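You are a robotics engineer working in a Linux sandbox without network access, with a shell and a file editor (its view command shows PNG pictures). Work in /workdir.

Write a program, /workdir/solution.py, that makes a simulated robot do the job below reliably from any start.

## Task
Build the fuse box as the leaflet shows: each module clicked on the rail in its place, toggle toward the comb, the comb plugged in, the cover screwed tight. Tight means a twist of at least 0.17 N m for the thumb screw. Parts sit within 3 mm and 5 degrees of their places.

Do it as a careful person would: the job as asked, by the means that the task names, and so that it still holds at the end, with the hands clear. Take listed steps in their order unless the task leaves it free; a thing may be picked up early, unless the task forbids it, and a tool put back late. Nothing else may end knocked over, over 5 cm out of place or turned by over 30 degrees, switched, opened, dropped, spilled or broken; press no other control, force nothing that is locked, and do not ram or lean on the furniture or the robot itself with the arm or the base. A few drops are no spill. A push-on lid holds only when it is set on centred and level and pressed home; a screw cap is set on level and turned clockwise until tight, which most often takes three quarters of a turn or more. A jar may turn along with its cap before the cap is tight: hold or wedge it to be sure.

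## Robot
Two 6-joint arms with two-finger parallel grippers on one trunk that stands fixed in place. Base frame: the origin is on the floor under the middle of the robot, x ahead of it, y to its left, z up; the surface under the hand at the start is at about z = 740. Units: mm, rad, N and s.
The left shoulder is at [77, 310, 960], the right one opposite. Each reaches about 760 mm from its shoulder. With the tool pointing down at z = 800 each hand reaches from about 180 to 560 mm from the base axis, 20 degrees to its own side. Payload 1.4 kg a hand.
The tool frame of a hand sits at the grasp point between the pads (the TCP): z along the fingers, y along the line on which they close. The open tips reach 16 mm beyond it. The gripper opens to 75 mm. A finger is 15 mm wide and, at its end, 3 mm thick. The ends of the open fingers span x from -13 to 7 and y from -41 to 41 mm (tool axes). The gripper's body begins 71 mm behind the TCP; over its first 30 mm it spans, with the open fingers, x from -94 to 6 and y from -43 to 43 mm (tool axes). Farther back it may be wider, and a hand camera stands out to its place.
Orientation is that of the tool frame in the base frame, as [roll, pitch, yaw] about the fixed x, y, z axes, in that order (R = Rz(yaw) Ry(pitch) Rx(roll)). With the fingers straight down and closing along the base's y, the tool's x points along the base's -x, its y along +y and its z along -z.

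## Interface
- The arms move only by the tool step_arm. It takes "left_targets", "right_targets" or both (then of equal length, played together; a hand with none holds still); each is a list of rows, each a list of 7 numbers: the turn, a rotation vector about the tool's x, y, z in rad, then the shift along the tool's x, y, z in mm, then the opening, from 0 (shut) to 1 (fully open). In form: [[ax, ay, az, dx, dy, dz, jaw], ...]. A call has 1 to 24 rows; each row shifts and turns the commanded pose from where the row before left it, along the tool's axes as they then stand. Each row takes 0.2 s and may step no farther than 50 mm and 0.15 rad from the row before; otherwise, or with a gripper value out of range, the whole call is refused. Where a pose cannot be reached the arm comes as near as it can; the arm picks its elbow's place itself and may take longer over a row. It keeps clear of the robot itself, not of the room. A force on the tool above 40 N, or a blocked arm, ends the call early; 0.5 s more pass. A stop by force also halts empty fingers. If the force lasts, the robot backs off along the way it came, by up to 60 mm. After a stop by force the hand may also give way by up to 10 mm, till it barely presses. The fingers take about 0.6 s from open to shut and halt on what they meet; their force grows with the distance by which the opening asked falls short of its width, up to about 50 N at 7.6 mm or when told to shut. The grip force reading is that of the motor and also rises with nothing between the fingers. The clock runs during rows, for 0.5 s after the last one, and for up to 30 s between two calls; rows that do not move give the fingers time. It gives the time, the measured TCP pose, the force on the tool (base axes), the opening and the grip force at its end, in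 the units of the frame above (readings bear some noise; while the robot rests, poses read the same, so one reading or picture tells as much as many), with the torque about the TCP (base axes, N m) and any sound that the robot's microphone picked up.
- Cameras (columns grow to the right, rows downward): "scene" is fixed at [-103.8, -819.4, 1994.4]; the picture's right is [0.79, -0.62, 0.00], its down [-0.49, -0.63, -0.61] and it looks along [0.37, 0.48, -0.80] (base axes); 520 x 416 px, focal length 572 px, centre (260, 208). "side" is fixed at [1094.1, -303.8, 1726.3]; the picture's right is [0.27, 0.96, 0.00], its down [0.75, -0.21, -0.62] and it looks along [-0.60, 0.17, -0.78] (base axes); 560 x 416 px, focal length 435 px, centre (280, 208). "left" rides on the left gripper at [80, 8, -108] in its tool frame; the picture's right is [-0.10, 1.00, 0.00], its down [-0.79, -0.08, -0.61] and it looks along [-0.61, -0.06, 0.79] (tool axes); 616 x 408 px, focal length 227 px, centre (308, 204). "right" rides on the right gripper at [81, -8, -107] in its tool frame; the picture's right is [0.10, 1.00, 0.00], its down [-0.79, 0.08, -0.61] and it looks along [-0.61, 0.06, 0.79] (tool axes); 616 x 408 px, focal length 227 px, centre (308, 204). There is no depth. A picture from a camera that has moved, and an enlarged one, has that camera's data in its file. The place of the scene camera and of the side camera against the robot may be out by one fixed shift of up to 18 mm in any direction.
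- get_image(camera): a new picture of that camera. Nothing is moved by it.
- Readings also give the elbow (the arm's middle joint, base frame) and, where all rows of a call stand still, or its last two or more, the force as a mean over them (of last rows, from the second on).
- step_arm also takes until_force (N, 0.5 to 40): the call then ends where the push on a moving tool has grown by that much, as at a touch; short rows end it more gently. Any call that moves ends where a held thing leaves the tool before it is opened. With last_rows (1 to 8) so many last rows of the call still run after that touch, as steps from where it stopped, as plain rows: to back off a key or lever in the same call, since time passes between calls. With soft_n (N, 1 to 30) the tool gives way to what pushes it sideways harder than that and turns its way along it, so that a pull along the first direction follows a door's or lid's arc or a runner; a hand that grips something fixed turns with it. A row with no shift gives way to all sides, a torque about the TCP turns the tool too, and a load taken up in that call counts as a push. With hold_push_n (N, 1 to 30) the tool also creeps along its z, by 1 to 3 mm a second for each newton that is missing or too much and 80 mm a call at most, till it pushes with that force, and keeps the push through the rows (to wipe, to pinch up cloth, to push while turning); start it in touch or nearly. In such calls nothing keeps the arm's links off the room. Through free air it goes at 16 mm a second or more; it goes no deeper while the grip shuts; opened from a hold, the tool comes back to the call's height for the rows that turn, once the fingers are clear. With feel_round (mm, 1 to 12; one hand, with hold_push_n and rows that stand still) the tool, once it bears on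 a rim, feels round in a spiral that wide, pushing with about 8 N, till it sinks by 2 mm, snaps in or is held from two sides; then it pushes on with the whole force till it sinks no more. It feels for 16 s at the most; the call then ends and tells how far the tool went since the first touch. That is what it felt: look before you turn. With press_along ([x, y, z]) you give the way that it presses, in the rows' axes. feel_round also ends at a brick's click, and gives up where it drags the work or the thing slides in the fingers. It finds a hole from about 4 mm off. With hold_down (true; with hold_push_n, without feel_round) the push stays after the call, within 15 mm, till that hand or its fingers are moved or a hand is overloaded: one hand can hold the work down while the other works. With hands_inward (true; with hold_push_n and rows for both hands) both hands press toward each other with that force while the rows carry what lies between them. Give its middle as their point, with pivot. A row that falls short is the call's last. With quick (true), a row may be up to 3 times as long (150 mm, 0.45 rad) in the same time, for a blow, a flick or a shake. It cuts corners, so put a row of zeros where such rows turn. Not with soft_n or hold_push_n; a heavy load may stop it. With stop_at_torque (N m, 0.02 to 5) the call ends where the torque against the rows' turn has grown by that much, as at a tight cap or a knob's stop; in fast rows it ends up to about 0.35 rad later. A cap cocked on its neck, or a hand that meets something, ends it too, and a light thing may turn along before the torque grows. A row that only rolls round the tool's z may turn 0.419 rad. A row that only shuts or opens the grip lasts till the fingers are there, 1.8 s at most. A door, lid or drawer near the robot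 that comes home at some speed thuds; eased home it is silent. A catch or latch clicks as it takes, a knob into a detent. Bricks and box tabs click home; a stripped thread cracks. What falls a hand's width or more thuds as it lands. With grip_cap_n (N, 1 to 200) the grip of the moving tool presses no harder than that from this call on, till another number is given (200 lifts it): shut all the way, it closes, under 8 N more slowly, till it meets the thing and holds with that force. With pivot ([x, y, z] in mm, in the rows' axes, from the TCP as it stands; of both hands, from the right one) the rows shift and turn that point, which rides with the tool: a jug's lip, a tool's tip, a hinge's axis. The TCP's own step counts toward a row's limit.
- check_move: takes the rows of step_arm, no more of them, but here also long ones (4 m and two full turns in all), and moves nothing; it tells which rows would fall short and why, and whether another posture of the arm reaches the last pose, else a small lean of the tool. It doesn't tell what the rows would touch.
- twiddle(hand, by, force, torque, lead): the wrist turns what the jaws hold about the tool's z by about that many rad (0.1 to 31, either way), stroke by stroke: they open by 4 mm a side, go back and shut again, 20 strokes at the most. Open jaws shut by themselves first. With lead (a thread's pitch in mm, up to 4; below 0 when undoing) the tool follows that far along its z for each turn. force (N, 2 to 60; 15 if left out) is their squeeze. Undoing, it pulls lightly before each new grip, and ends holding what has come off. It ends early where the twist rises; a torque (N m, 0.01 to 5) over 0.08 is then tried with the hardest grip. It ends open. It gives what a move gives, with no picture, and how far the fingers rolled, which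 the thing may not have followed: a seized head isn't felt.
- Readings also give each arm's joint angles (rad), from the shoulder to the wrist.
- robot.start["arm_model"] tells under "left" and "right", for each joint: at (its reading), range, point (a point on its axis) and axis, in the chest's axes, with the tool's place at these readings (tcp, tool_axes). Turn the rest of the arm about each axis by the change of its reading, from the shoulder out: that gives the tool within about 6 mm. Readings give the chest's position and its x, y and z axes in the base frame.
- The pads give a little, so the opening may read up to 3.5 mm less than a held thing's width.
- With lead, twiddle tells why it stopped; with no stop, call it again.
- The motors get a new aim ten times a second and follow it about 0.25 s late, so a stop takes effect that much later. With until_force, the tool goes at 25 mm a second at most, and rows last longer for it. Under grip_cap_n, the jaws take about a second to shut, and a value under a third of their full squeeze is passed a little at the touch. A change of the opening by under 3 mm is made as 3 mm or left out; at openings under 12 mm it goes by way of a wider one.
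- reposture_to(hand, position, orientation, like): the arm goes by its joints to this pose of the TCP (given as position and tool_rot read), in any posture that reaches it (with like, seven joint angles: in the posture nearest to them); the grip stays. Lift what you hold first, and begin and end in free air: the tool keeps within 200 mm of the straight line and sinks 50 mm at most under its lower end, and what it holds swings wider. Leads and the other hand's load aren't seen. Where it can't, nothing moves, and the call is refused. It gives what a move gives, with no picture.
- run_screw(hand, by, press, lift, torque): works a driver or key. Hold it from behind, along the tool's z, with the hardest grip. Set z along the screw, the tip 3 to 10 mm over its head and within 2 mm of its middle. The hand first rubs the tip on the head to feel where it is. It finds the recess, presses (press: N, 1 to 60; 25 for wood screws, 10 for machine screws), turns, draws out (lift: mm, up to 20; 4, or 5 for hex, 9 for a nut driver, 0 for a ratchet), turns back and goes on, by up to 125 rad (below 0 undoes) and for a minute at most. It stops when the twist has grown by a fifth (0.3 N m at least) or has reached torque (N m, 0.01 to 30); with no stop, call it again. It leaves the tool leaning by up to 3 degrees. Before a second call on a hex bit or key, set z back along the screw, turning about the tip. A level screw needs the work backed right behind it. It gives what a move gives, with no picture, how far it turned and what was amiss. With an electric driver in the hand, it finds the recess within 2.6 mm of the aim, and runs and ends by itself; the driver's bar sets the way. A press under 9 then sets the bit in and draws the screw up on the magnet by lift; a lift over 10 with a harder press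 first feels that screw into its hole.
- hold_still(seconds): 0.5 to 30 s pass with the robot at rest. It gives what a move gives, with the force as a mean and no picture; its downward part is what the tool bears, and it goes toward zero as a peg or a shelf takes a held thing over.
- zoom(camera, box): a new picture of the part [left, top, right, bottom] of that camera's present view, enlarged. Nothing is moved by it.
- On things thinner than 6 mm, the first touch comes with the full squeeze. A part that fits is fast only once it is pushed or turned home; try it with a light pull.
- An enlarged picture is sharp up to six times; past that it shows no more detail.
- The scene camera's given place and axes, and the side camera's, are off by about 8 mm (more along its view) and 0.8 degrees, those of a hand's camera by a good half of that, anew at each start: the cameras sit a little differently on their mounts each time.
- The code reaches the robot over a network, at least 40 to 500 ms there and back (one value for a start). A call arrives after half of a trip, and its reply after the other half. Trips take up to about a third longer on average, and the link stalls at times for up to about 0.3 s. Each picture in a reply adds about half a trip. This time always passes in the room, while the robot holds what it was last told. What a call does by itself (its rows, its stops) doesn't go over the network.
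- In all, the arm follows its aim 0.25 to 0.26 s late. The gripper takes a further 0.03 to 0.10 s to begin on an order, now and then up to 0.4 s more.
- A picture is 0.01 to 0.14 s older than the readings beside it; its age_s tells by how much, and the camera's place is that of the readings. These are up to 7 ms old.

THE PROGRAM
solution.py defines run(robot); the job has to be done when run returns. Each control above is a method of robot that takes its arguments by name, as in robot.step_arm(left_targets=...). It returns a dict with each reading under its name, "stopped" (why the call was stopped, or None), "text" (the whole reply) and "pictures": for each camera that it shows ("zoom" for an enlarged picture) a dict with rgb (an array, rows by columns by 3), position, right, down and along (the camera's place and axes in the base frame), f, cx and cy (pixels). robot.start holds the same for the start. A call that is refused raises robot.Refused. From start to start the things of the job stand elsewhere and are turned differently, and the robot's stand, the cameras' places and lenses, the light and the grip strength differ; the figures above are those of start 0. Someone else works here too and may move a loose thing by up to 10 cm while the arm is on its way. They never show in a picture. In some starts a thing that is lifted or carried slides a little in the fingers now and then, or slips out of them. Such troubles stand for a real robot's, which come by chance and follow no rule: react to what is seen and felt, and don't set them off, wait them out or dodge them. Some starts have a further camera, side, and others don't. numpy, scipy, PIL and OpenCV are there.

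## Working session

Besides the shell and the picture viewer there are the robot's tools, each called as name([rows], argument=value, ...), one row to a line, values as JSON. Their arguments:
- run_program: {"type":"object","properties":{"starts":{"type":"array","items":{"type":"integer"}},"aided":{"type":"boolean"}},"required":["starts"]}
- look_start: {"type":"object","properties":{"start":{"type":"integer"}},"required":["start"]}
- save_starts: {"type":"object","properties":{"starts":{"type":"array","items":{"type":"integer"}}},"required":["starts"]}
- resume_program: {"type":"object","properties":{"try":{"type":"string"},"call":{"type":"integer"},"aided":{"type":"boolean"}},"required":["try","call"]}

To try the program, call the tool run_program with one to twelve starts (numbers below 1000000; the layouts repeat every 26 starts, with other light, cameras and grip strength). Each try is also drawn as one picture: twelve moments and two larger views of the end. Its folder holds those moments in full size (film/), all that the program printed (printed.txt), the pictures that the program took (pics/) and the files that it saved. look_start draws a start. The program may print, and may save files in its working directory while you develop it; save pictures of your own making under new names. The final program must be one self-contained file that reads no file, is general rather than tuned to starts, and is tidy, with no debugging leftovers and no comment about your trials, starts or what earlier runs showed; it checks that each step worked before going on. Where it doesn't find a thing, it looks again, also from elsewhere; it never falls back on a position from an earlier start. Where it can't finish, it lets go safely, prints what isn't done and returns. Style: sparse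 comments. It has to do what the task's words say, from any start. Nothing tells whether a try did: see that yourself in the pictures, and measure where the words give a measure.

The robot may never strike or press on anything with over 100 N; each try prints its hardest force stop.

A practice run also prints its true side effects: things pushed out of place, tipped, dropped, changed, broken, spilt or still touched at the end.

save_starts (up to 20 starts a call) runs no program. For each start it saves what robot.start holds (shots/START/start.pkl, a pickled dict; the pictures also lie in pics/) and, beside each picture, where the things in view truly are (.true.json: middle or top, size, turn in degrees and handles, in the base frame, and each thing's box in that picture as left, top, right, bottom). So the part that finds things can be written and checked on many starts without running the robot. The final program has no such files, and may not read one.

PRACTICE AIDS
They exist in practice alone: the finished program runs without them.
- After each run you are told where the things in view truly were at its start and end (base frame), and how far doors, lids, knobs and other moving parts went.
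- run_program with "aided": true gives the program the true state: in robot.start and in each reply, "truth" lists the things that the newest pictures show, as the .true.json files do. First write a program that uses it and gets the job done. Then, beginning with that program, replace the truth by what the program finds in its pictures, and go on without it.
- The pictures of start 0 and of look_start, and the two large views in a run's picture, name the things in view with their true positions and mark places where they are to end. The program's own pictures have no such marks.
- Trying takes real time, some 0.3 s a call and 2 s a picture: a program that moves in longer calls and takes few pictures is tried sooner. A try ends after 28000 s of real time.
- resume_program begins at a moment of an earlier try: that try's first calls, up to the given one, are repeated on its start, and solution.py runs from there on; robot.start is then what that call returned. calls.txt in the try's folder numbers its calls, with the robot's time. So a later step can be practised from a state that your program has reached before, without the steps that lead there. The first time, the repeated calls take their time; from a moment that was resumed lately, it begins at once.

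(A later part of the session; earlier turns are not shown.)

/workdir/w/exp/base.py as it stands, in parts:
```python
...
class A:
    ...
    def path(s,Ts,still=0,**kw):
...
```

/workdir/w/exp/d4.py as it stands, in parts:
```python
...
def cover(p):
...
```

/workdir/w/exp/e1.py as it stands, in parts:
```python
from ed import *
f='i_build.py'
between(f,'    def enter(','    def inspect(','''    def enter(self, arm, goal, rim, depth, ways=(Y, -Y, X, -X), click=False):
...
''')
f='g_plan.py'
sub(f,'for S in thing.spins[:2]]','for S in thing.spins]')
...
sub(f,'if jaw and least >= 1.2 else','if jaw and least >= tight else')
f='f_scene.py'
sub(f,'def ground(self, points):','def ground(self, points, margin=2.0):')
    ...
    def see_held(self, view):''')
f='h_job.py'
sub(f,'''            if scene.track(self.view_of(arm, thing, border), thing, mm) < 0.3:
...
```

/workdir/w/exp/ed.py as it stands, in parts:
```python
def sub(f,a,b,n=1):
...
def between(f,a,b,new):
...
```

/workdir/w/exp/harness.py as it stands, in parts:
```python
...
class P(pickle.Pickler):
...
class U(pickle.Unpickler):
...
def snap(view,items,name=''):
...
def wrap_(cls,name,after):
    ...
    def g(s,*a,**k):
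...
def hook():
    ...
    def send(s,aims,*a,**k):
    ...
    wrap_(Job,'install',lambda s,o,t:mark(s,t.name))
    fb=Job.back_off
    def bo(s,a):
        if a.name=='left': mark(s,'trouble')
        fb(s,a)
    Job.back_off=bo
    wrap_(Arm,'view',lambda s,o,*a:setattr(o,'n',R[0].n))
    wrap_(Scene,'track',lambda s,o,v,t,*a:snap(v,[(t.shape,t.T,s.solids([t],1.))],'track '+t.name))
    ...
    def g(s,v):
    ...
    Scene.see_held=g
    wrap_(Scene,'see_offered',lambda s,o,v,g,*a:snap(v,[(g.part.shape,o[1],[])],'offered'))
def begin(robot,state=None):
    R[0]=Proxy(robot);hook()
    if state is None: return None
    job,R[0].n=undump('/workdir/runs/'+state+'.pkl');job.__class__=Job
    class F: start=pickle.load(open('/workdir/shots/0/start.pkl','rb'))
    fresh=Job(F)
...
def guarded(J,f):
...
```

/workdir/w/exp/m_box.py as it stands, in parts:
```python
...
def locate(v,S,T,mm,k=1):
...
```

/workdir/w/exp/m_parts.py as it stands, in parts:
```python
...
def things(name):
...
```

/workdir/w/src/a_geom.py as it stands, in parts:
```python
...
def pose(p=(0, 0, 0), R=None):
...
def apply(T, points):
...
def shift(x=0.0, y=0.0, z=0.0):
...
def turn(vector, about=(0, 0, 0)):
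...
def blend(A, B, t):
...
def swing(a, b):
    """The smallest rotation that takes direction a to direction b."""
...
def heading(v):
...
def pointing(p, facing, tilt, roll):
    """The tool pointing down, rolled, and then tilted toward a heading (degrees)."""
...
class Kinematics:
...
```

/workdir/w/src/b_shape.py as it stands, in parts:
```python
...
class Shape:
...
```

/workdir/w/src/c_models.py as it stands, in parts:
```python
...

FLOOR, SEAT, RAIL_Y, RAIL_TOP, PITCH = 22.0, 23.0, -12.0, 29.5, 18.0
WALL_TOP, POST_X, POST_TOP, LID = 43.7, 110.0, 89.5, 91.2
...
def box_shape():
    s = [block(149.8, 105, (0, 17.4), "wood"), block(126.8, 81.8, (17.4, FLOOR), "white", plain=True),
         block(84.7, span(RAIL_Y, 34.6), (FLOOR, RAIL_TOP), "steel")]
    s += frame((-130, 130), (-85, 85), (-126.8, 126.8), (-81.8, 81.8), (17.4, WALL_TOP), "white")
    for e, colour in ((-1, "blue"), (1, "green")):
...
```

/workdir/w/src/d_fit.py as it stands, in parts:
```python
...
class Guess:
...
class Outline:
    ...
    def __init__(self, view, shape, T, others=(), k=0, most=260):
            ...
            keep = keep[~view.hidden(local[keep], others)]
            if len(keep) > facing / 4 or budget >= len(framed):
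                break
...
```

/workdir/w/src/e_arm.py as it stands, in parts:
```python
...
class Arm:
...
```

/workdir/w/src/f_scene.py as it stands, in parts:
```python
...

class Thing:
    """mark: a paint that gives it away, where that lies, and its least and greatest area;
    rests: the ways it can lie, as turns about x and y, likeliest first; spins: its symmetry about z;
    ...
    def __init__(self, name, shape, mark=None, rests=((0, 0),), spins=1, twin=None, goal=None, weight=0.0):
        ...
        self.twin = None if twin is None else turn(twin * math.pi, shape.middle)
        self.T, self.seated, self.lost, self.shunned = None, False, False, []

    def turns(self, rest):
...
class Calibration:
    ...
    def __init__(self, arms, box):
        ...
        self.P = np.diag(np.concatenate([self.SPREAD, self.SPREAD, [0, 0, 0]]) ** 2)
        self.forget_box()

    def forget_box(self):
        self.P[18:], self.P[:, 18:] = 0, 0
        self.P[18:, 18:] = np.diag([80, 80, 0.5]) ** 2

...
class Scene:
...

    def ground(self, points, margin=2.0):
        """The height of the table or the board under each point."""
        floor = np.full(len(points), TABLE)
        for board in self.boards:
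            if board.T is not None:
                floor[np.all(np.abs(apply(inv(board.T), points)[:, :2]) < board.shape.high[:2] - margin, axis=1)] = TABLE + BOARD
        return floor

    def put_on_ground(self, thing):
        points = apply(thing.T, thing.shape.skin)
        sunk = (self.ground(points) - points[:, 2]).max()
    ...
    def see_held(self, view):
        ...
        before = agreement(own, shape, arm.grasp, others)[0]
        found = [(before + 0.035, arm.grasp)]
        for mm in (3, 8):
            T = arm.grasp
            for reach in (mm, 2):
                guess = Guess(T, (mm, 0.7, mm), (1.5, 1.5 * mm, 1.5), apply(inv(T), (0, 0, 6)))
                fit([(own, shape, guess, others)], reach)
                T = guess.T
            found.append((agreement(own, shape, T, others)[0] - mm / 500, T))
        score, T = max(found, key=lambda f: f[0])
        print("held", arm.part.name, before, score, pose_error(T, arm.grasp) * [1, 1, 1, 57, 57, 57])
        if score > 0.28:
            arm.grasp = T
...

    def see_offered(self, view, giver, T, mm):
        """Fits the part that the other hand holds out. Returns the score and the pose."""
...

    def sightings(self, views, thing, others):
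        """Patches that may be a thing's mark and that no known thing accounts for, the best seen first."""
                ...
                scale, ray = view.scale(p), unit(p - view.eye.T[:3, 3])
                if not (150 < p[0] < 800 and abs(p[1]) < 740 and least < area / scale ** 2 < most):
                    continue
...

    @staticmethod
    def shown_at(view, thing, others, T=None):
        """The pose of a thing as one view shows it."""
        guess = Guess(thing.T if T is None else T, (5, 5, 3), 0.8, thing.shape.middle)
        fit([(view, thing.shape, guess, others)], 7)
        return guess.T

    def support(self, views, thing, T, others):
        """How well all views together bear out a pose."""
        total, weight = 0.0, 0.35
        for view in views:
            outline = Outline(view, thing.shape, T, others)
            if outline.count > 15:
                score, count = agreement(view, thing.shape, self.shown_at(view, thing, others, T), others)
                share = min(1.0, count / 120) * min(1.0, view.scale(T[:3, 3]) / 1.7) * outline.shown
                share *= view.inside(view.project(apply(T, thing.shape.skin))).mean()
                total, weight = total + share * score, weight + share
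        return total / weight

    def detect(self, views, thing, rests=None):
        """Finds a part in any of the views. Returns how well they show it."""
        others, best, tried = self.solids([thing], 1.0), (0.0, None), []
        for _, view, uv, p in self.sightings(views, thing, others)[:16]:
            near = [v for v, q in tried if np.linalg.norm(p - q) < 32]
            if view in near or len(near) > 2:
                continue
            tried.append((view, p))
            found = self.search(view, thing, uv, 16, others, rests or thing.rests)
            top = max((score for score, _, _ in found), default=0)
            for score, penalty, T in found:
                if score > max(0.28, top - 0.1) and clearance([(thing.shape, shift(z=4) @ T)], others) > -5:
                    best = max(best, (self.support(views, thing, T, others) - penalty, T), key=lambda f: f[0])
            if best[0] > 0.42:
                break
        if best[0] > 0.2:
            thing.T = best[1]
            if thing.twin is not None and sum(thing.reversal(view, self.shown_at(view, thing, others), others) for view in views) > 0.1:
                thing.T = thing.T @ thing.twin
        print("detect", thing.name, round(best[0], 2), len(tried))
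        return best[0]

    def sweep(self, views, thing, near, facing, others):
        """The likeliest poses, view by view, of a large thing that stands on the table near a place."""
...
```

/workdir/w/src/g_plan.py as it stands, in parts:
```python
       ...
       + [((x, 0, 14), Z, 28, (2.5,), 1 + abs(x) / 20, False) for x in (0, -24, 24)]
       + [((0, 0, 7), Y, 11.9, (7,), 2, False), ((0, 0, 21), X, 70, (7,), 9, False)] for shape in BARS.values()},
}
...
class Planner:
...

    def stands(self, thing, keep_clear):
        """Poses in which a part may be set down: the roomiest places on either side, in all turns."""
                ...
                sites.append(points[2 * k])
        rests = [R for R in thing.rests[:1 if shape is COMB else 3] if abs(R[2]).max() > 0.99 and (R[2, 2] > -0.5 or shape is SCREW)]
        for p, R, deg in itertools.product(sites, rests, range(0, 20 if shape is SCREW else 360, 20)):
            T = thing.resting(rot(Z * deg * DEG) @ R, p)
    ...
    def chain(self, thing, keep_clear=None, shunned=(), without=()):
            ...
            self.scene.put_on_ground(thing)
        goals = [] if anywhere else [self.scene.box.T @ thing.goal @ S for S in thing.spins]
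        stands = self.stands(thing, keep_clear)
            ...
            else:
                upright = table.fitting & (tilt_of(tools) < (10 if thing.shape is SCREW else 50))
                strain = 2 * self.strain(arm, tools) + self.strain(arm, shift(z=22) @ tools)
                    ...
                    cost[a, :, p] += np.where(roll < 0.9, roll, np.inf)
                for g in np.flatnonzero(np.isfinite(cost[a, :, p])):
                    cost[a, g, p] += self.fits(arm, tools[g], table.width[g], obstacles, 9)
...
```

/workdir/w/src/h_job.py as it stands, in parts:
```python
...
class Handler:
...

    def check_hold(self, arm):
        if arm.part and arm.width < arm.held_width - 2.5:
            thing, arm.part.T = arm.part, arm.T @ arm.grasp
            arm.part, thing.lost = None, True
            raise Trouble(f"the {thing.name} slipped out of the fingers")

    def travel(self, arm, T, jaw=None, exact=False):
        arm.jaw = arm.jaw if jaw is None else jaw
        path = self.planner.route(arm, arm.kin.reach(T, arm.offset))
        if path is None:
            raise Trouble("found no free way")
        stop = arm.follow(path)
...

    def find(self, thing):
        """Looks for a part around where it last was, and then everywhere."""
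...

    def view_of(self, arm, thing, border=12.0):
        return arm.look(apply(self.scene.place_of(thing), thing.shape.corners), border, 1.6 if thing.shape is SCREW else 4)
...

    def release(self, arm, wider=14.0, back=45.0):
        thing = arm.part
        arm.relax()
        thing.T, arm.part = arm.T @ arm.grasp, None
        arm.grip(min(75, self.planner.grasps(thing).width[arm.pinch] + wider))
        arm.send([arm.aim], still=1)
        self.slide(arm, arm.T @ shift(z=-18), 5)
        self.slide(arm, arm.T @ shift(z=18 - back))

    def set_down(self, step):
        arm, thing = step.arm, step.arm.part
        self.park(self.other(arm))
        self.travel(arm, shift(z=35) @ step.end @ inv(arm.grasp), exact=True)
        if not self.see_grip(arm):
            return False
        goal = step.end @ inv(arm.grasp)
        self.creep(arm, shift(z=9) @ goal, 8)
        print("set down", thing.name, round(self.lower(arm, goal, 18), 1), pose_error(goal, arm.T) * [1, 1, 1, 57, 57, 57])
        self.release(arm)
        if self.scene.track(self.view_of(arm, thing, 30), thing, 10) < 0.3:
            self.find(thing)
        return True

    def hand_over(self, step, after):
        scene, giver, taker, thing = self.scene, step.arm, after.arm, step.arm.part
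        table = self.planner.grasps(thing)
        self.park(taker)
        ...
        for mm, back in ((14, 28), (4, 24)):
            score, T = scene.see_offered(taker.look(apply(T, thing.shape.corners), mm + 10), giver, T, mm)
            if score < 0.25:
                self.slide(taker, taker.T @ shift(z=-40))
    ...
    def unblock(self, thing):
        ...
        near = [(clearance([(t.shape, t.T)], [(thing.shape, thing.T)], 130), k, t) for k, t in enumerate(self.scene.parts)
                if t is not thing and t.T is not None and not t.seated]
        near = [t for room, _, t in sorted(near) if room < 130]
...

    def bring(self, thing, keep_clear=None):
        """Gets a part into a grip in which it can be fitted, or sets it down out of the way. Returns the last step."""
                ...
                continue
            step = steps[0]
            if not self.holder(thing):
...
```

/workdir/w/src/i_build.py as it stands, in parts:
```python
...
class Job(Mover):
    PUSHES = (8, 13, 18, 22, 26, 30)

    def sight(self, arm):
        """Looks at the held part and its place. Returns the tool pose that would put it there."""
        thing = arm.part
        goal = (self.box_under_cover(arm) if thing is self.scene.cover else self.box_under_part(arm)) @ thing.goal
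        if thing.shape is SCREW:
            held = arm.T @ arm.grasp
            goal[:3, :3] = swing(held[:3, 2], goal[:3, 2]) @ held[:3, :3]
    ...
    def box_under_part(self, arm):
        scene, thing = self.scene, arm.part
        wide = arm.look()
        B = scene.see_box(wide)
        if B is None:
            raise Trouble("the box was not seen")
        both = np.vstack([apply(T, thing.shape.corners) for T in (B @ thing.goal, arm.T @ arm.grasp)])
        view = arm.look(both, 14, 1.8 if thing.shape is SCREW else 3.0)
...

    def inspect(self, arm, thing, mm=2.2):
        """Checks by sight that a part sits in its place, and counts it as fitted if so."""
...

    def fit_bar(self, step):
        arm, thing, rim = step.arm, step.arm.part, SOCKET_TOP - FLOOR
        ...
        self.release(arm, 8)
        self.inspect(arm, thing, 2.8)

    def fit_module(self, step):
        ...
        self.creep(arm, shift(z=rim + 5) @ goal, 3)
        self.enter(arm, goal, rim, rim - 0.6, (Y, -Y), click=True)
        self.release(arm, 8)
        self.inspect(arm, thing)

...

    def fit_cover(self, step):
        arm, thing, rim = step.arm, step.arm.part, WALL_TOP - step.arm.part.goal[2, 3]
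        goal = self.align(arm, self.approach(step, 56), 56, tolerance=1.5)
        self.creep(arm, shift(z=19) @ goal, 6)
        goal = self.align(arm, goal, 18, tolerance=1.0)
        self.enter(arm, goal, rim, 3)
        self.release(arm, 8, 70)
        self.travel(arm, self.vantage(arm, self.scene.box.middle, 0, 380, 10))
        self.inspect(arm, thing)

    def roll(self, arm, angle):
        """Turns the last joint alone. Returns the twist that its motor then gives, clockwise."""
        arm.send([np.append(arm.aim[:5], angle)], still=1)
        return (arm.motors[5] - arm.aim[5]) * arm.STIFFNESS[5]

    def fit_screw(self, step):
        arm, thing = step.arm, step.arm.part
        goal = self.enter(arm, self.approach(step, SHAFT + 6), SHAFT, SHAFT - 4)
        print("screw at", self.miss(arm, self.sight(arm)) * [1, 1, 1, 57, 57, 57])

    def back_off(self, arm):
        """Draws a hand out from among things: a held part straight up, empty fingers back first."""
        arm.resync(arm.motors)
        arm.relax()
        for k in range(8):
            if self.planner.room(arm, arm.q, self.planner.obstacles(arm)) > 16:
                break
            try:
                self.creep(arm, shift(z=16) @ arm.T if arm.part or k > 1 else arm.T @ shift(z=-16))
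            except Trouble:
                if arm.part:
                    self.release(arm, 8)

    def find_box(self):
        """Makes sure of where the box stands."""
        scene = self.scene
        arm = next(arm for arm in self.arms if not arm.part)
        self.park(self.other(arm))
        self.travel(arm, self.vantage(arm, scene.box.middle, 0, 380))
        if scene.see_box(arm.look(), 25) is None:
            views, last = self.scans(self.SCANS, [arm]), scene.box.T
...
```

```bash
cd /workdir/w/exp; cp -r ../src ../src_bak1; python3 - <<'E'
from ed import *
# ---- fitting
sub('d_fit.py',"""            if len(keep) > facing / 4 or budget >= len(framed):""","""            if len(keep) > most / 2 or budget >= len(framed):""")
# ---- things
sub('f_scene.py',"""        self.T, self.seated, self.lost, self.shunned = None, False, False, []
""","""        self.T, self.last, self.fast, self.seated, self.shunned = None, None, False, False, []

    def lose(self, T):
        self.T, self.last = None, apply(T, self.shape.middle)
""")
sub('f_scene.py',"""                self.forget_box()
                S = np.linalg.inv(H @ self.P @ H.T + noise)
                if error @ S @ error / 6 > 16:
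                    return surprise
""","""                kept = self.P.copy()
                self.forget_box()
                S = np.linalg.inv(H @ self.P @ H.T + noise)
                if error @ S @ error / 6 > 10:
                    self.P = kept
                    return surprise
""")
between('f_scene.py','    def ground(self, points','    def put_on_ground','''    def ground(self, points, margin=2.0):
        """The height of the table, a board or the box under each point."""
        floor = np.full(len(points), TABLE)
        inner = (COVER.high[:2], LID) if self.cover.seated else (COVER.high[:2] - 4, FLOOR)
        for thing, half, height in [(t, t.shape.high[:2], BOARD) for t in self.boards] + [(self.box, BOX.high[:2], BASE), (self.box, *inner)]:
            if thing.T is not None:
                floor[np.all(np.abs(apply(inv(thing.T), points)[:, :2]) < half - margin, axis=1)] = TABLE + height
        return floor

''')
sub('c_models.py',"FLOOR, SEAT, RAIL_Y, RAIL_TOP, PITCH = 22.0,","BASE, FLOOR, SEAT, RAIL_Y, RAIL_TOP, PITCH = 17.4, 22.0,")
sub('c_models.py',"(0, 17.4)","(0, BASE)");sub('c_models.py',"(17.4, FLOOR)","(BASE, FLOOR)");sub('c_models.py',"(17.4, WALL_TOP)","(BASE, WALL_TOP)")
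between('f_scene.py','        found = [(before + 0.035, arm.grasp)]','        score, T = max(found, key=lambda f: f[0])\n        print("held"','''        found = [(before + 0.035, arm.grasp)]
        for mm, slid in ((3, 0), (8, 0), (6, 7), (6, 13)):
            if slid and max(f[0] for f in found) > 0.45:
                break
            T = shift(*-slid * arm.T[2, :3]) @ arm.grasp
            for reach in (mm, 2):
                guess = Guess(T, (mm, 0.7, mm), (1.5, 1.5 * mm, 1.5), apply(inv(T), (0, 0, 6)))
                fit([(own, shape, guess, others)], reach)
                T = guess.T
            found.append((agreement(own, shape, T, others)[0] - (mm + 2 * slid) / 500, T))
''')
between('f_scene.py','    def see_offered','    def sightings','''    @staticmethod
    def see_offered(view, back, T, mm):
        """Fits a part that one hand holds out to the other, in the taker's view and by the taker's fingers
        in the giver's. Returns the score and the part's pose."""
        taker, giver, shape = view.arm, back.arm, back.arm.part.shape
        M, hand, tips = inv(giver.mount) @ giver.grasp, inv(giver.mount), fingers(taker.width)
        offer = Shape([s.moved(M) for s in shape.solids] + [s.moved(hand) for s in fingers(giver.width).solids])
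        expected, found = T @ inv(M), []
        for start in [expected] + (shifted_guesses(view, offer, expected, mm, (0,), []) if mm > 6 else []):
            eye = back.eye = Guess(expected, 5, 2, apply(M, shape.middle))
            eye.T = start
            for reach in (min(mm, 8), 3):
                palm, near = [(PALM, eye.T @ hand, 2.0)], [(shape, eye.T @ M, 1.0), (PALM, taker.T, 2.0)]
                fit([(view, offer, eye, palm), (back, tips, Guess(taker.T), near)], reach)
            scores = agreement(view, offer, eye.T, palm)[0], agreement(back, tips, taker.T, near)[0]
            found.append((scores[0] + 0.5 * scores[1], scores, eye.T))
        _, scores, back.eye.T = max(found, key=lambda f: f[0])
        snap(view, [(offer, back.eye.T, palm)], "offered")
        snap(back, [(tips, taker.T, near)], "offered")
        print("offered", *scores, pose_error(back.eye.T @ M, T) * [1, 1, 1, 57, 57, 57])
        return max(scores), back.eye.T @ M

    def search(self, view, thing, uv, mm, others, rests, level=TABLE + 6):
        """For each way of lying, the best pose of a thing whose mark shows near a pixel, with its score."""
        shape, point, tries = thing.shape, thing.mark[1], []
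        finder = Finder(view, shape, view.on_level(uv, level + point[2]), mm)
        for rank, rest in enumerate(rests):
            for R in thing.turns(rest):
                T = thing.resting(R, (0, 0), level)
                mark = apply(T, point)
                score, T = finder.slide(shift(*view.on_level(uv, mark[2]) - mark) @ T, others)
                tries.append((score, rank, T))
        tries.sort(key=lambda t: -t[0])
        found = []
        for rank in [r for r in range(len(rests)) if r < len(thing.rests) or r in list(dict.fromkeys(t[1] for t in tries))[:8]]:
            own = [T for score, r, T in tries if r == rank and score > max(0.04, (0.75 if rank else 0.55) * tries[0][0])]
            fits = [self.fit_resting(view, thing, T, np.clip(shape.radius / 8, 3, 14), others) for T in own[:2 if rank else 4]]
            for _, T in sorted(fits, key=lambda f: -f[0])[:1 if rank else 2]:
                score, T = self.fit_resting(view, thing, T, 3, others)
                if 0.2 < score < 0.45:
                    score, T = self.fit_leaning(view, thing, T, others)
                found.append((score, 0.04 * min(rank, 2), T))
        return found

''')
sub('f_scene.py',"if not (150 < p[0] < 800","if not (120 < p[0] < 800")
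between('f_scene.py','    def detect(self, views','    def sweep(','''    def weigh(self, views, thing, found, others):
        """The pose among those found in one view that all views bear out best, with its score."""
        top = max((score for score, _, _ in found), default=0)
        return max([(self.support(views, thing, T, others) - penalty, T) for score, penalty, T in found
                    if score > max(0.28, top - 0.1) and clearance([(thing.shape, shift(z=4) @ T)], others) > -5],
                   key=lambda f: f[0], default=(0.0, None))

    def accept(self, views, thing, score, T, others):
        if score > 0.2:
            thing.T = T
            if thing.twin is not None and sum(thing.reversal(view, self.shown_at(view, thing, others), others) for view in views) > 0.1:
                thing.T = thing.T @ thing.twin
        print("detect", thing.name, round(score, 2), T is not None and (apply(T, thing.shape.middle), T[2, :3]))
        return score

    def detect(self, views, thing, rests=None):
        """Finds a part in any of the views. Returns how well they show it."""
        others, best, tried = self.solids([thing], 1.0), (0.0, None), []
        for _, view, uv, p in self.sightings(views, thing, others)[:16]:
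            near = [v for v, q in tried if np.linalg.norm(p - q) < 32]
            if view in near or len(near) > 2:
                continue
            tried.append((view, p))
            found = self.search(view, thing, uv, 16, others, rests or thing.rests)
            best = max(best, self.weigh(views, thing, found, others), key=lambda f: f[0])
            if best[0] > 0.42:
                break
        return self.accept(views, thing, *best, others)

    def rummage(self, views, thing):
        """Finds a part that has fallen and may lie any way round, also in the box or on other things."""
        others = self.solids([thing], 1.0)
        best = (0.0, None) if thing.T is None else (self.support(views, thing, thing.T, others) + 0.02, thing.T)
        around = thing.last + np.array(list(itertools.product((-45, 0, 45), (-45, 0, 45), [0])))
        tops = [apply(T, s.corners)[:, 2].max() for s, T, _ in others if s is not TRUNK and s.distance(apply(inv(T), around * [1, 1, 0] + [0, 0, TABLE + 60]), 30).min() < 25]
        levels = [self.ground(around).max() + 5] + [top - 12 for top in [max(tops, default=0)] if top > self.ground(around).max() + 35]
        tries = [(view, uv, 20, TABLE + 10) for _, view, uv, _ in self.sightings(views, thing, others)[:3]]
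        tries += [(view, view.project([*thing.last[:2], level + 15]), 85, level) for view in views[:3] for level in levels]
        for view, uv, mm, level in tries:
            if best[0] < 0.42 and view.inside(uv):
                found = self.search(view, thing, uv, mm, others, thing.rests + ANY_WAY[thing.shape is SCREW], level)
                best = max(best, self.weigh(views, thing, found, others), key=lambda f: f[0])
        return self.accept(views, thing, *best, others)

    def recheck(self, view, near):
        """Forgets the loose parts near a place that a view should show and does not."""
        for thing in self.parts:
            if thing.T is not None and self.place_of(thing) is thing.T and not thing.fast:
                others = self.solids([thing], 1.0)
                outline = Outline(view, thing.shape, thing.T, others)
                if np.linalg.norm((thing.middle - near)[:2]) < 190 and outline.count > 50 and outline.shown > 0.5:
                    score = agreement(view, thing.shape, self.shown_at(view, thing, others), others)[0]
                    if score < 0.3 and self.track(view, thing, 12) < 0.3:
                        thing.lose(thing.T)

''')
sub('f_scene.py','''class Thing:
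''','''ANY_WAY = ([rot(X * a * DEG) @ rot(Y * b * DEG) for a in range(-90, 91, 30) for b in np.linspace(0, 360, 1 + int(11.9 * math.cos(a * DEG)), False)],
           [rot(X * a * DEG) for a in (25, 50, 70, 115, 150)])


class Thing:
''')
sub('/workdir/w/exp/harness.py',"    wrap_(Scene,'see_offered',lambda s,o,v,g,*a:snap(v,[(g.part.shape,o[1],[])],'offered'))\n","""    wrap_(Scene,'accept',lambda s,o,vs,t,*a:len(vs)<4 and [snap(v,[(t.shape,t.T,s.solids([t],1.))] if t.T is not None else [],'find '+t.name) for v in vs])\n""")

# ---- planner
sub('g_plan.py',"((0, 0, 21), X, 70, (7,), 9, False)]","((0, 0, 21), X, 70, (7,), 9, False), ((0, 0, 14), X, 70, (3,), 9, False)]")
between('g_plan.py','    def stands(self','        rests = [R for R','''    def sites(self, thing, keep_clear=None):
        """The roomiest places for a part on either side of the table."""
        shape, others, sites = thing.shape, self.crowd(thing, keep_clear), []
        radius = np.sort(shape.high - shape.low)[1:].mean() / 2
        points = np.array([(x, y, z) for x, y in self.SITES for z in (TABLE + 6, TABLE + 42)])
        room = np.min([s.distance(apply(inv(T), points), radius + 90) for s, T, _ in others], axis=0).reshape(-1, 2).min(axis=1)
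        merit = np.where(room > radius + 14, room - 0.25 * np.abs(points[::2, 0] - 340) - 0.05 * np.abs(points[::2, 1]), -np.inf)
        for k in np.argsort(-merit)[:np.isfinite(merit).sum()]:
            near = [q for q in sites if (q[1] > 0) == (points[2 * k, 1] > 0)]
            if len(near) < 2 + 2 * (shape is COVER) and all(np.linalg.norm(points[2 * k] - q) > 70 for q in near):
                sites.append(points[2 * k])
        return sites

    def landing(self, arm):
        """A tool pose that puts the held part down as near and as flat as the hand allows, or None."""
        thing, T, options = arm.part, arm.T @ arm.grasp, []
        upright, places = pose(R=swing(arm.T[:3, 2], -Z) @ T[:3, :3]), [apply(T, thing.shape.middle)] + self.sites(thing)
        flats = [pose(R=swing(T[:3, :3] @ rest[2], Z) @ T[:3, :3]) for rest in thing.rests]
        for p, flat, share, deg in itertools.product(places, flats, (0, 0.3, 0.6, 1), range(0, 360, 30)):
            end = thing.resting(rot(Z * deg * DEG) @ blend(flat, upright, share)[:3, :3], p)
            level = self.scene.ground(apply(end, thing.shape.corners)).max()
            tool = shift(z=level - TABLE) @ end @ inv(arm.grasp)
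            fall = max(0.0, level + 3 - apply(tool, fingers(arm.width + 14).corners)[:, 2].min())
            tool, (far, angle) = shift(z=fall) @ tool, gap(tool, arm.T)
            cost = self.strain(arm, tool, level) + far / 40 + 2 * angle + fall / 2 + 20 * share * gap(flat, upright)[1]
            options.append((float(cost) + 100 * (level > TABLE + BOARD), tool))
        obstacles = self.obstacles(arm, alone=True)
        for cost, tool in sorted(options, key=lambda o: o[0]):
            if cost < 100 and clearance([(thing.shape, shift(z=4) @ tool @ arm.grasp)], obstacles, 3) > 2:
                if self.fits(arm, tool, arm.width, obstacles, 12) < np.inf:
                    return tool
        return None

    def stands(self, thing, keep_clear):
        """Poses in which a part may be set down, in all turns."""
        scene, shape, others, out = self.scene, thing.shape, self.crowd(thing, keep_clear), []
''')
sub('g_plan.py',"itertools.product(sites, rests,","itertools.product(self.sites(thing, keep_clear), rests,")
sub('g_plan.py',"(tilt_of(tools) < (10 if thing.shape is SCREW else 50))","(tilt_of(tools) < 50)")
between('g_plan.py','                if thing.shape is SCREW:\n                    roll','                for g in np.flat','')
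sub('g_plan.py',"""[self.scene.box.T @ thing.goal @ S for S in thing.spins]""","""[self.scene.box.T @ thing.goal @ S for S in thing.spins]""")

# ---- handler
between('h_job.py','    def check_hold','    def travel','''    def check_hold(self, arm):
        """A part that slips may be gone, or may still hang on by a thinner piece."""
        if arm.part and arm.width < arm.held_width - 2.5:
            thing = arm.part
            thing.lose(arm.T @ arm.grasp)
            arm.grasp, arm.pinch, arm.held_width = shift(*-17 * arm.T[2, :3]) @ arm.grasp, None, arm.width
            if arm.width < 1.5:
                arm.part = None
            raise Trouble(f"the {thing.name} slipped in the fingers")

''')
between('h_job.py','    def find(self, thing):','    def view_of','''    def free_arm(self, point):
        arm = self.arms[int(point[1] < 0)]
        return self.other(arm) if arm.part else arm

    def missing(self):
        return [t for t in self.scene.parts if self.scene.place_of(t) is None]

    def find(self, thing):
        """Looks for a part around where it last was, and then everywhere. Also checks on its neighbours."""
        scene, views = self.scene, []
        if thing.T is not None:
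            thing.lose(thing.T)
        if thing.last is not None:
            near = np.append(thing.last[:2], scene.ground(thing.last[None]) + 15)
            arm = self.free_arm(near)
            self.park(self.other(arm))
            for roll, distance in ((0, 340), (65, 330), (-65, 330)):
                self.travel(arm, self.vantage(arm, near, roll, distance), 10)
                views.append(arm.scan())
                scene.recheck(views[-1], near)
                thing.T = None
                if scene.detect(views, thing) > 0.38 and not self.missing():
                    return
            for lost in [thing] + [t for t in self.missing() if t is not thing and t.last is not None]:
                if lost is thing or scene.detect(views, lost) < 0.38:
                    scene.rummage(views, lost)
        for places in (self.SCANS, self.MORE_SCANS):
            if thing.T is None:
                views += self.scans(places)
                if scene.detect(views, thing) < 0.3 and thing.last is not None:
                    scene.rummage(views, thing)
        if thing.T is None:
            raise Trouble(f"the {thing.name} was not found")

''')
between('h_job.py','    def release(self','    def set_down','''    def release(self, arm, wider=14.0, back=45.0):
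        thing = arm.part
        arm.relax()
        thing.T, arm.part = arm.T @ arm.grasp, None
        arm.grip(min(75, arm.held_width + 0.5 + wider))
        arm.send([arm.aim], still=1)
        self.slide(arm, arm.T @ shift(z=-18), 5)
        if back > 18:
            self.slide(arm, arm.T @ shift(z=18 - back))

    def put_down(self, arm):
        """Gets rid of a part that is held in a way that leads nowhere."""
        thing, tool = arm.part, self.planner.landing(arm)
        if tool is None:
            raise Trouble(f"found no place to put the {thing.name} down")
        print("put down", thing.name, tool[:3, 3], tilt_of(tool))
        if np.linalg.norm((tool - arm.T)[:2, 3]) > 8 or gap(tool, arm.T)[1] > 10 * DEG:
            self.park(self.other(arm))
            self.travel(arm, shift(z=35) @ tool)
        if arm.T[2, 3] > tool[2, 3] + 14:
            self.slide(arm, shift(z=14) @ tool, 8)
        self.lower(arm, shift(z=5) @ tool, 18)
        self.release(arm)
        thing.lose(thing.T)

''')
sub('h_job.py',"""            score, T = scene.see_offered(taker.look(apply(T, thing.shape.corners), mm + 10), giver, T, mm)
""","""            shown = [np.vstack([apply(part, thing.shape.corners), apply(hand, fingers(taker.width).corners[:32])])
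                     for part, hand in ((T, taker.T), (giver.T @ giver.grasp, giver.T @ giver.grasp @ inv(T) @ taker.T))]
            score, T = scene.see_offered(taker.look(shown[0], mm + 10), giver.look(shown[1], mm + 10), T, mm)
""")
between('h_job.py','    def bring(self','            step = steps[0]','''    def swap(self, thing):
        """Exchanges a part for a loose one of the same kind, if there is one."""
        for twin in self.scene.parts:
            if twin is not thing and twin.shape is thing.shape and twin.T is not None and not (twin.seated or twin.fast):
                thing.T, twin.T, thing.shunned, twin.shunned = twin.T, thing.T, twin.shunned, thing.shunned
                return True
        return False

    def look_closely(self, thing):
        arm = self.free_arm(thing.middle)
        self.park(self.other(arm))
        self.travel(arm, self.vantage(arm, thing.middle, 0, 200 + thing.shape.radius), 30)
        view = self.view_of(arm, thing, 60)
        self.scene.track_around(view, thing)
        if self.scene.track(view, thing, 20) < 0.3:
            self.find(thing)

    def bring(self, thing, keep_clear=None):
        """Gets a part into a grip in which it can be fitted, or sets it down out of the way. Returns the last step."""
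        remedies = [self.look_closely] + [self.swap] * (keep_clear is None)
        for _ in range(14):
            if thing.T is None and not self.holder(thing):
                self.find(thing)
            steps = self.planner.chain(thing, keep_clear, thing.shunned)
            print("chain", thing.name, steps and [f"{s.arm.name} {self.planner.grasps(thing).width[s.pinch]} {s.kind}" for s in steps])
            if steps is None and self.holder(thing):
                self.put_down(self.holder(thing))
                raise Trouble(f"found no way to go on with the {thing.name}")
            if steps is None:
                (remedies.pop(0) if remedies else self.unblock)(thing)
                continue
''')
sub('h_job.py',"if t is not thing and t.T is not None and not t.seated]","if t is not thing and t.T is not None and not (t.seated or t.fast)]")

# ---- job
between('i_build.py','    def inspect(self','    def fit_bar','''    def locate(self, arm, thing, B, guesses):
        """Fits a part near its place in the box. Returns how well it shows, and its shift and turn from that place."""
        others = self.scene.loose(1.0, [thing]) + [(self.scene.assembly, B, 0.0)]
        view = arm.look(apply(B @ thing.goal, thing.shape.corners), 25, 1.6 if thing.shape is SCREW else 3)
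        found = []
        for T in guesses:
            guess = Guess(T, 3, 2, thing.shape.middle)
            fit([(view, thing.shape, guess, others)], 4)
            found.append((agreement(view, thing.shape, guess.T, others)[0], guess.T))
        score, thing.T = max(found, key=lambda f: f[0])
        middle = shift(*thing.shape.middle)
        off = min((pose_error(thing.T @ middle, B @ thing.goal @ S @ middle) for S in thing.spins), key=lambda e: np.linalg.norm(e[3:]))
        print("inspect", thing.name, score, off * [1, 1, 1, 57, 57, 57])
        snap(view, [(thing.shape, thing.T, others)], "inspect")
        return score, off[:3], np.linalg.norm(off[3:5 if thing.shape is SCREW else 6])

    def see_box(self, arm):
        B = self.scene.see_box(arm.look(apply(self.scene.box.T, BOX.corners), 30))
        if B is None:
            raise Trouble("the box was not seen")
        return B

    def inspect(self, arm, thing, mm=2.6):
        """Checks by sight that a part sits in its place, and counts it as fitted if so."""
        self.scene.seat(thing, False)
        B = self.see_box(arm)
        score, off, angle = self.locate(arm, thing, B, (B @ thing.goal, thing.T))
        if score < 0.25 and not thing.fast:
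            thing.lose(thing.T)
        if score < 0.25 or np.linalg.norm(off) > mm or angle > 4 * DEG:
            raise Trouble(f"the {thing.name} does not sit in its place")
        self.scene.seat(thing)

    def review(self, thing):
        """Checks a part once more, from a new point of view each time."""
        self.reviews += 1
        thing.T = self.scene.box.T @ thing.goal
        arm = self.free_arm(thing.middle)
        self.park(self.other(arm))
        self.travel(arm, self.vantage(arm, thing.middle, (0, 50, -50)[self.reviews % 3], 190 + 1.2 * thing.shape.radius), 40)
        self.inspect(arm, thing, 3.0)

''')
sub('i_build.py',"""        wide = arm.look()
        B = scene.see_box(wide)
        if B is None:
            raise Trouble("the box was not seen")
        both""","""        wide = arm.look()
        B = scene.see_box(wide)
        if B is None:
            raise Trouble("the box was not seen")
        both""")
sub('i_build.py',"self.inspect(arm, thing, 2.8)","self.inspect(arm, thing)")
sub('i_build.py',"""(Y, -Y), click=True)
""","""(Y, -Y), click=True)
        thing.fast = True
""")
sub('i_build.py',"""    PUSHES = (8, 13, 18, 22, 26, 30)
""","""    PUSHES = (8, 13, 18, 22, 26, 30)
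    TWIST = 0.32
    reviews = 0
""")
between('i_build.py','    def fit_cover',None,'''    def fit_cover(self, step):
        arm, thing, rim = step.arm, step.arm.part, WALL_TOP - step.arm.part.goal[2, 3]
        goal = self.align(arm, self.approach(step, 56), 56, tolerance=2.2)
        self.creep(arm, shift(z=19) @ goal, 6)
        goal = self.align(arm, goal, 18, tolerance=1.0)
        self.enter(arm, goal, rim, 3)
        self.release(arm, 8, 70)
        self.travel(arm, self.vantage(arm, self.scene.box.middle, 0, 380, 10))
        self.inspect(arm, thing, 3.0)

    def fit_screw(self, step):
        arm, thing = step.arm, step.arm.part
        goal = self.enter(arm, self.approach(step, SHAFT + 6), SHAFT, SHAFT - 5)
        self.press(arm, goal, (4,))
        thing.fast = True
        self.release(arm, 14)
        self.tighten(thing)

    @staticmethod
    def stroke(arm, point):
        """Tool poses over a point that roll the hand clockwise through most of its range."""
        T = pointing(point, heading(point - arm.kin.points[0]) / DEG, 0, 0)
        middle = arm.kin.inverse(T)[0][5] - arm.offset[5]
        return np.array([T @ turn(Z * (middle + angle)) for angle in np.linspace(-1.82, 1.82, 29)])

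    def twist(self, arm, tools):
        """Rolls the gripped knob through tool poses. Returns the clockwise twist that the motors then give."""
        if arm.follow([arm.kin.reach(T, arm.offset) for T in tools], free=False) or not 21 < arm.width < 27:
            arm.grip(42)
            raise Trouble("the fingers lost the thumb screw")
        return -float(np.dot(arm.reply[arm.name + "_moment"], -Z))

    def regrip(self, arm, tools, force):
        """Lets go of the knob, rolls back through tool poses and takes hold again."""
        arm.grip(42)
        if arm.follow([arm.kin.reach(shift(z=2) @ T, arm.offset) for T in tools]):
            raise Trouble("the arm was stopped")
        arm.settle(tools[-1], 1.2, 1.5, 1.5, tries=3)
        arm.grip(0, grip_cap_n=force)

    def tighten(self, thing):
        """Runs a screw down with a grip so light that it slips once the screw is home, then tightens it.
        The twist is counted beyond what the motors give while the screw still runs freely."""
        scene, grip = self.scene, (0, 0, SHAFT + 22.5)
        place = apply(scene.box.T @ thing.goal, grip)
        arm = max(self.arms, key=lambda a: a.kin.inverse(self.stroke(a, place), a.offset)[1].min())
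        self.park(self.other(arm))
        self.travel(arm, shift(z=28) @ self.stroke(arm, place)[14], 42, True)
        B = self.see_box(arm)
        score, off, _ = self.locate(arm, thing, B, [shift(z=z) @ B @ thing.goal for z in (0, 3, 6)])
        if score < 0.25 or np.linalg.norm(off[:2]) > 4.5 or off[2] > 11:
            thing.fast = False
            thing.lose(thing.T)
            raise Trouble("the thumb screw does not stand in its hole")
        tools = self.stroke(arm, apply(B @ thing.goal, grip) + off * [0.5, 0.5, 0])
        self.creep(arm, shift(z=2) @ tools[14], 6)
        idle = [self.twist_in_air(arm, tools)]
        for k in range(20):
            self.regrip(arm, tools[::-1], 9)
            felt = [self.twist(arm, tools[1:21]), self.twist(arm, tools[21:])]
            print("stroke", k, np.array(felt) * 100, np.median(idle) * 100, pose_error(arm.T, tools[-1])[:3])
            if np.mean(felt) < np.median(idle) + 0.07 and k < 13:
                idle += felt
                continue
            self.regrip(arm, tools[:15:-1], 24)
            for step in range(17, 29):
                twist = self.twist(arm, [blend(tools[step - 1], tools[step], 0.5), tools[step]]) - np.median(idle)
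                print("  firm", twist * 100, pose_error(arm.T, tools[step])[:3])
                if twist > self.TWIST:
                    arm.relax()
                    arm.grip(42)
                    self.slide(arm, shift(z=40) @ arm.T, 6)
                    return self.inspect(arm, thing)
        arm.grip(42)
        raise Trouble("the thumb screw would not get tight")

    def twist_in_air(self, arm, tools):
        """What the joints' friction alone makes the twist read."""
        arm.follow([arm.kin.reach(shift(z=2) @ T, arm.offset) for T in tools[15:]])
        return float(arm.reply[arm.name + "_moment"][2])

    def back_off(self, arm):
        """Draws a hand out from among things: a held part straight up, empty fingers back first."""
        arm.resync(arm.motors)
        arm.relax()
        if arm.part and arm.pinch is None:
            self.put_down(arm)
        if not arm.part and 1.5 < arm.width and arm.jaw < arm.width - 3:
            arm.grip(min(75, arm.width + 10))
        for k in range(8):
            if self.planner.room(arm, arm.q, self.planner.obstacles(arm)) > 16:
                break
            try:
                self.creep(arm, shift(z=16) @ arm.T if arm.part or k > 1 else arm.T @ shift(z=-16))
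            except Trouble:
                if arm.part:
                    self.release(arm, 8)

    def find_box(self):
        """Makes sure of where the box stands."""
        scene = self.scene
        arm = self.free_arm(scene.box.middle)
        self.park(self.other(arm))
        self.travel(arm, self.vantage(arm, scene.box.middle, 0, 380))
        if scene.see_box(arm.look(), 25) is None:
            views, last = self.scans(self.SCANS, [arm]), scene.box.T
            scene.box.T = None
            scene.detect_box(views)
            if scene.box.T is None:
                scene.box.T = last
                raise Trouble("the box was not found")
            scene.calibration.forget_box()
            scene.calibrate(views)

    def install(self, thing):
        scene = self.scene
        if not any(arm.part for arm in self.arms):
            self.station_box()
        if thing.fast:
            return self.tighten(thing) if thing in scene.screws else self.review(thing)
        if thing is scene.screws[0] and all(t.T is not None for t in scene.screws) and not self.holder(thing):
            if thing.middle[1] < scene.screws[1].middle[1]:
                self.swap(thing)
        step = self.bring(thing)
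        if thing in scene.bars:
            self.fit_bar(step)
        elif thing in scene.screws:
            self.fit_screw(step)
        elif thing is scene.comb:
            self.fit_comb(step)
        elif thing is scene.cover:
            self.fit_cover(step)
        else:
            self.fit_module(step)

    def recover(self):
        """After a mishap: gets the hands clear, and looks whether the box and what lies loose in it have moved."""
        scene = self.scene
        for arm in sorted(self.arms, key=lambda a: a.part is None):
            self.back_off(arm)
        if scene.box.T is not None:
            self.find_box()
            self.doubted = [t for t in scene.bars + [scene.comb] if t.seated and not scene.cover.seated]

    def next_step(self):
        """Does the next step of the leaflet. Returns False once none is left."""
        scene = self.scene
        if not self.surveyed:
            self.survey()
            self.surveyed = True
        thing = next((t for t in scene.parts if not t.seated), None)
        for arm in self.arms:
            if arm.part not in (None, thing):
                self.put_down(arm)
        if thing is scene.cover and self.doubted and not self.holder(thing):
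            self.review(self.doubted.pop())
        elif thing:
            self.install(thing)
        return thing is not None

    def build(self):
        """Fits the parts in the leaflet's order, and tries again after a mishap."""
        mishaps, shaken = collections.Counter(), False
        while max(mishaps.values(), default=0) < 8:
            try:
                if shaken:
                    shaken = False
                    self.recover()
                if not self.next_step():
                    return
            except Trouble as why:
                print(f"TROUBLE Trying again: {why}.")
                mishaps[sum(t.seated for t in self.scene.parts)] += 1
                shaken = True

    def finish(self):
        """Puts down what is still held, takes the hands clear and tells what is not done."""
        for action, arm in itertools.product((self.put_down, self.back_off, self.park), self.arms):
            try:
                if arm.part or action != self.put_down:
                    action(arm)
            except Trouble as why:
                print(f"TROUBLE While finishing: {why}.")
        left = [t.name for t in self.scene.parts if not t.seated]
        print("Not done: " + ", ".join(left) + "." if left else "The fuse box is built.")


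def run(robot):
    job = Job(robot)
    try:
        job.build()
    finally:
        job.finish()
''')
sub('i_build.py',"""    reviews = 0
""","""    surveyed, reviews, doubted = False, 0, ()
""")
sub('i_build.py','return -float(np.dot(arm.reply[arm.name + "_moment"], -Z))','return float(arm.reply[arm.name + "_moment"][2])')
sub('/workdir/w/exp/harness.py',"""    fb=Job.back_off
    def bo(s,a):
        if a.name=='left': mark(s,'trouble')
        fb(s,a)
    Job.back_off=bo
""","""    fb=Job.recover
    def bo(s):
        mark(s,'trouble');fb(s)
    Job.recover=bo
    wrap_(Job,'survey',lambda s,o:(setattr(s,'surveyed',True),mark(s,'survey')))
""")
sub('/workdir/w/exp/harness.py',"job.__class__=Job\n","job.__class__=Job;job.surveyed=True\n")
E
cd /workdir; cat > solution.py <<'E'
import sys;sys.path[:0]=['/workdir/w/exp']
from harness import *
def run(robot):
    J=begin(robot,'031_start0/state913');S=J.scene
    guarded(J,lambda:(J.build(),J.finish()))
E
cd w/exp; python3 -c "from harness import *; print(len(ANY_WAY[0]))"; python3 -m pyflakes ../src/*.py 2>&1 | grep -v "may be undefined\|import \*" | head
```

```text
48
python3.13: No module named pyflakes
```

resume_program(try="031_start0", call=913)

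```text
start 0: the program ran to its end; ended at 2598 s after 580 calls; force stops 0; side effects: none; picture: runs/041_start0/film.png
truly, at the start (base frame, mm): fuse box middle [613.0, -129.0, 785.0], turned -88.0 degrees; neutral bar middle [628.0, 413.0, 754.0], turned -138.0 degrees; earth bar middle [695.0, 91.0, 754.0], turned -92.0 degrees; busbar comb middle [425.0, -260.0, 756.0], turned -73.0 degrees; fuse box cover middle [596.0, -546.0, 785.0], turned -93.0 degrees; earth leakage module middle [581.0, 152.0, 766.0], turned -97.0 degrees; rail breaker middle [405.0, 229.0, 792.0], turned -97.0 degrees; rail breaker middle [422.0, 372.0, 792.0], turned -97.0 degrees; rail breaker middle [527.0, 263.0, 792.0], turned -97.0 degrees; rail breaker middle [521.0, 215.0, 792.0], turned -97.0 degrees; rail breaker middle [417.0, 324.0, 792.0], turned -97.0 degrees; rail breaker middle [411.0, 277.0, 792.0], turned -97.0 degrees; thumb screw middle [383.0, -149.0, 755.0], turned -94.0 degrees; thumb screw middle [314.0, -272.0, 755.0], turned 6.0 degrees; cover board middle [516.0, -450.0, 754.0], turned -93.0 degrees; breaker board middle [508.0, 289.0, 749.0], turned -97.0 degrees
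truly, at the end (base frame, mm): fuse box middle [343.0, -6.0, 785.0], turned -91.0 degrees; neutral bar middle [402.0, 40.0, 776.0], turned 89.0 degrees; earth bar middle [400.0, -53.0, 776.0], turned 89.0 degrees; busbar comb middle [295.0, -14.0, 817.0], turned -91.0 degrees; fuse box cover middle [343.0, -6.0, 813.0], turned -91.0 degrees; earth leakage module middle [332.0, 49.0, 803.0], turned -91.0 degrees; rail breaker middle [332.0, 21.0, 803.0], turned -91.0 degrees; rail breaker middle [331.0, 3.0, 803.0], turned -91.0 degrees; rail breaker middle [331.0, -15.0, 803.0], turned -91.0 degrees; rail breaker middle [331.0, -33.0, 803.0], turned -91.0 degrees; rail breaker middle [330.0, -51.0, 803.0], turned -91.0 degrees; rail breaker middle [330.0, -69.0, 803.0], turned -91.0 degrees; thumb screw middle [326.0, -364.0, 755.0], turned -104.0 degrees; thumb screw middle [345.0, 104.0, 833.0], turned -114.0 degrees; cover board middle [516.0, -450.0, 754.0], turned -93.0 degrees; breaker board middle [508.0, 289.0, 749.0], turned -97.0 degrees
seated|11|[1206] the thumb screw does not sit in its place.|[1242] the thumb screw does not sit in its place.|[1277] the thumb screw does not sit in its place.|[1316] the thumb screw does not sit in its place.|[1449] the thumb screw does not sit in its place.|[1487] the thumb screw does not sit in its place.
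```

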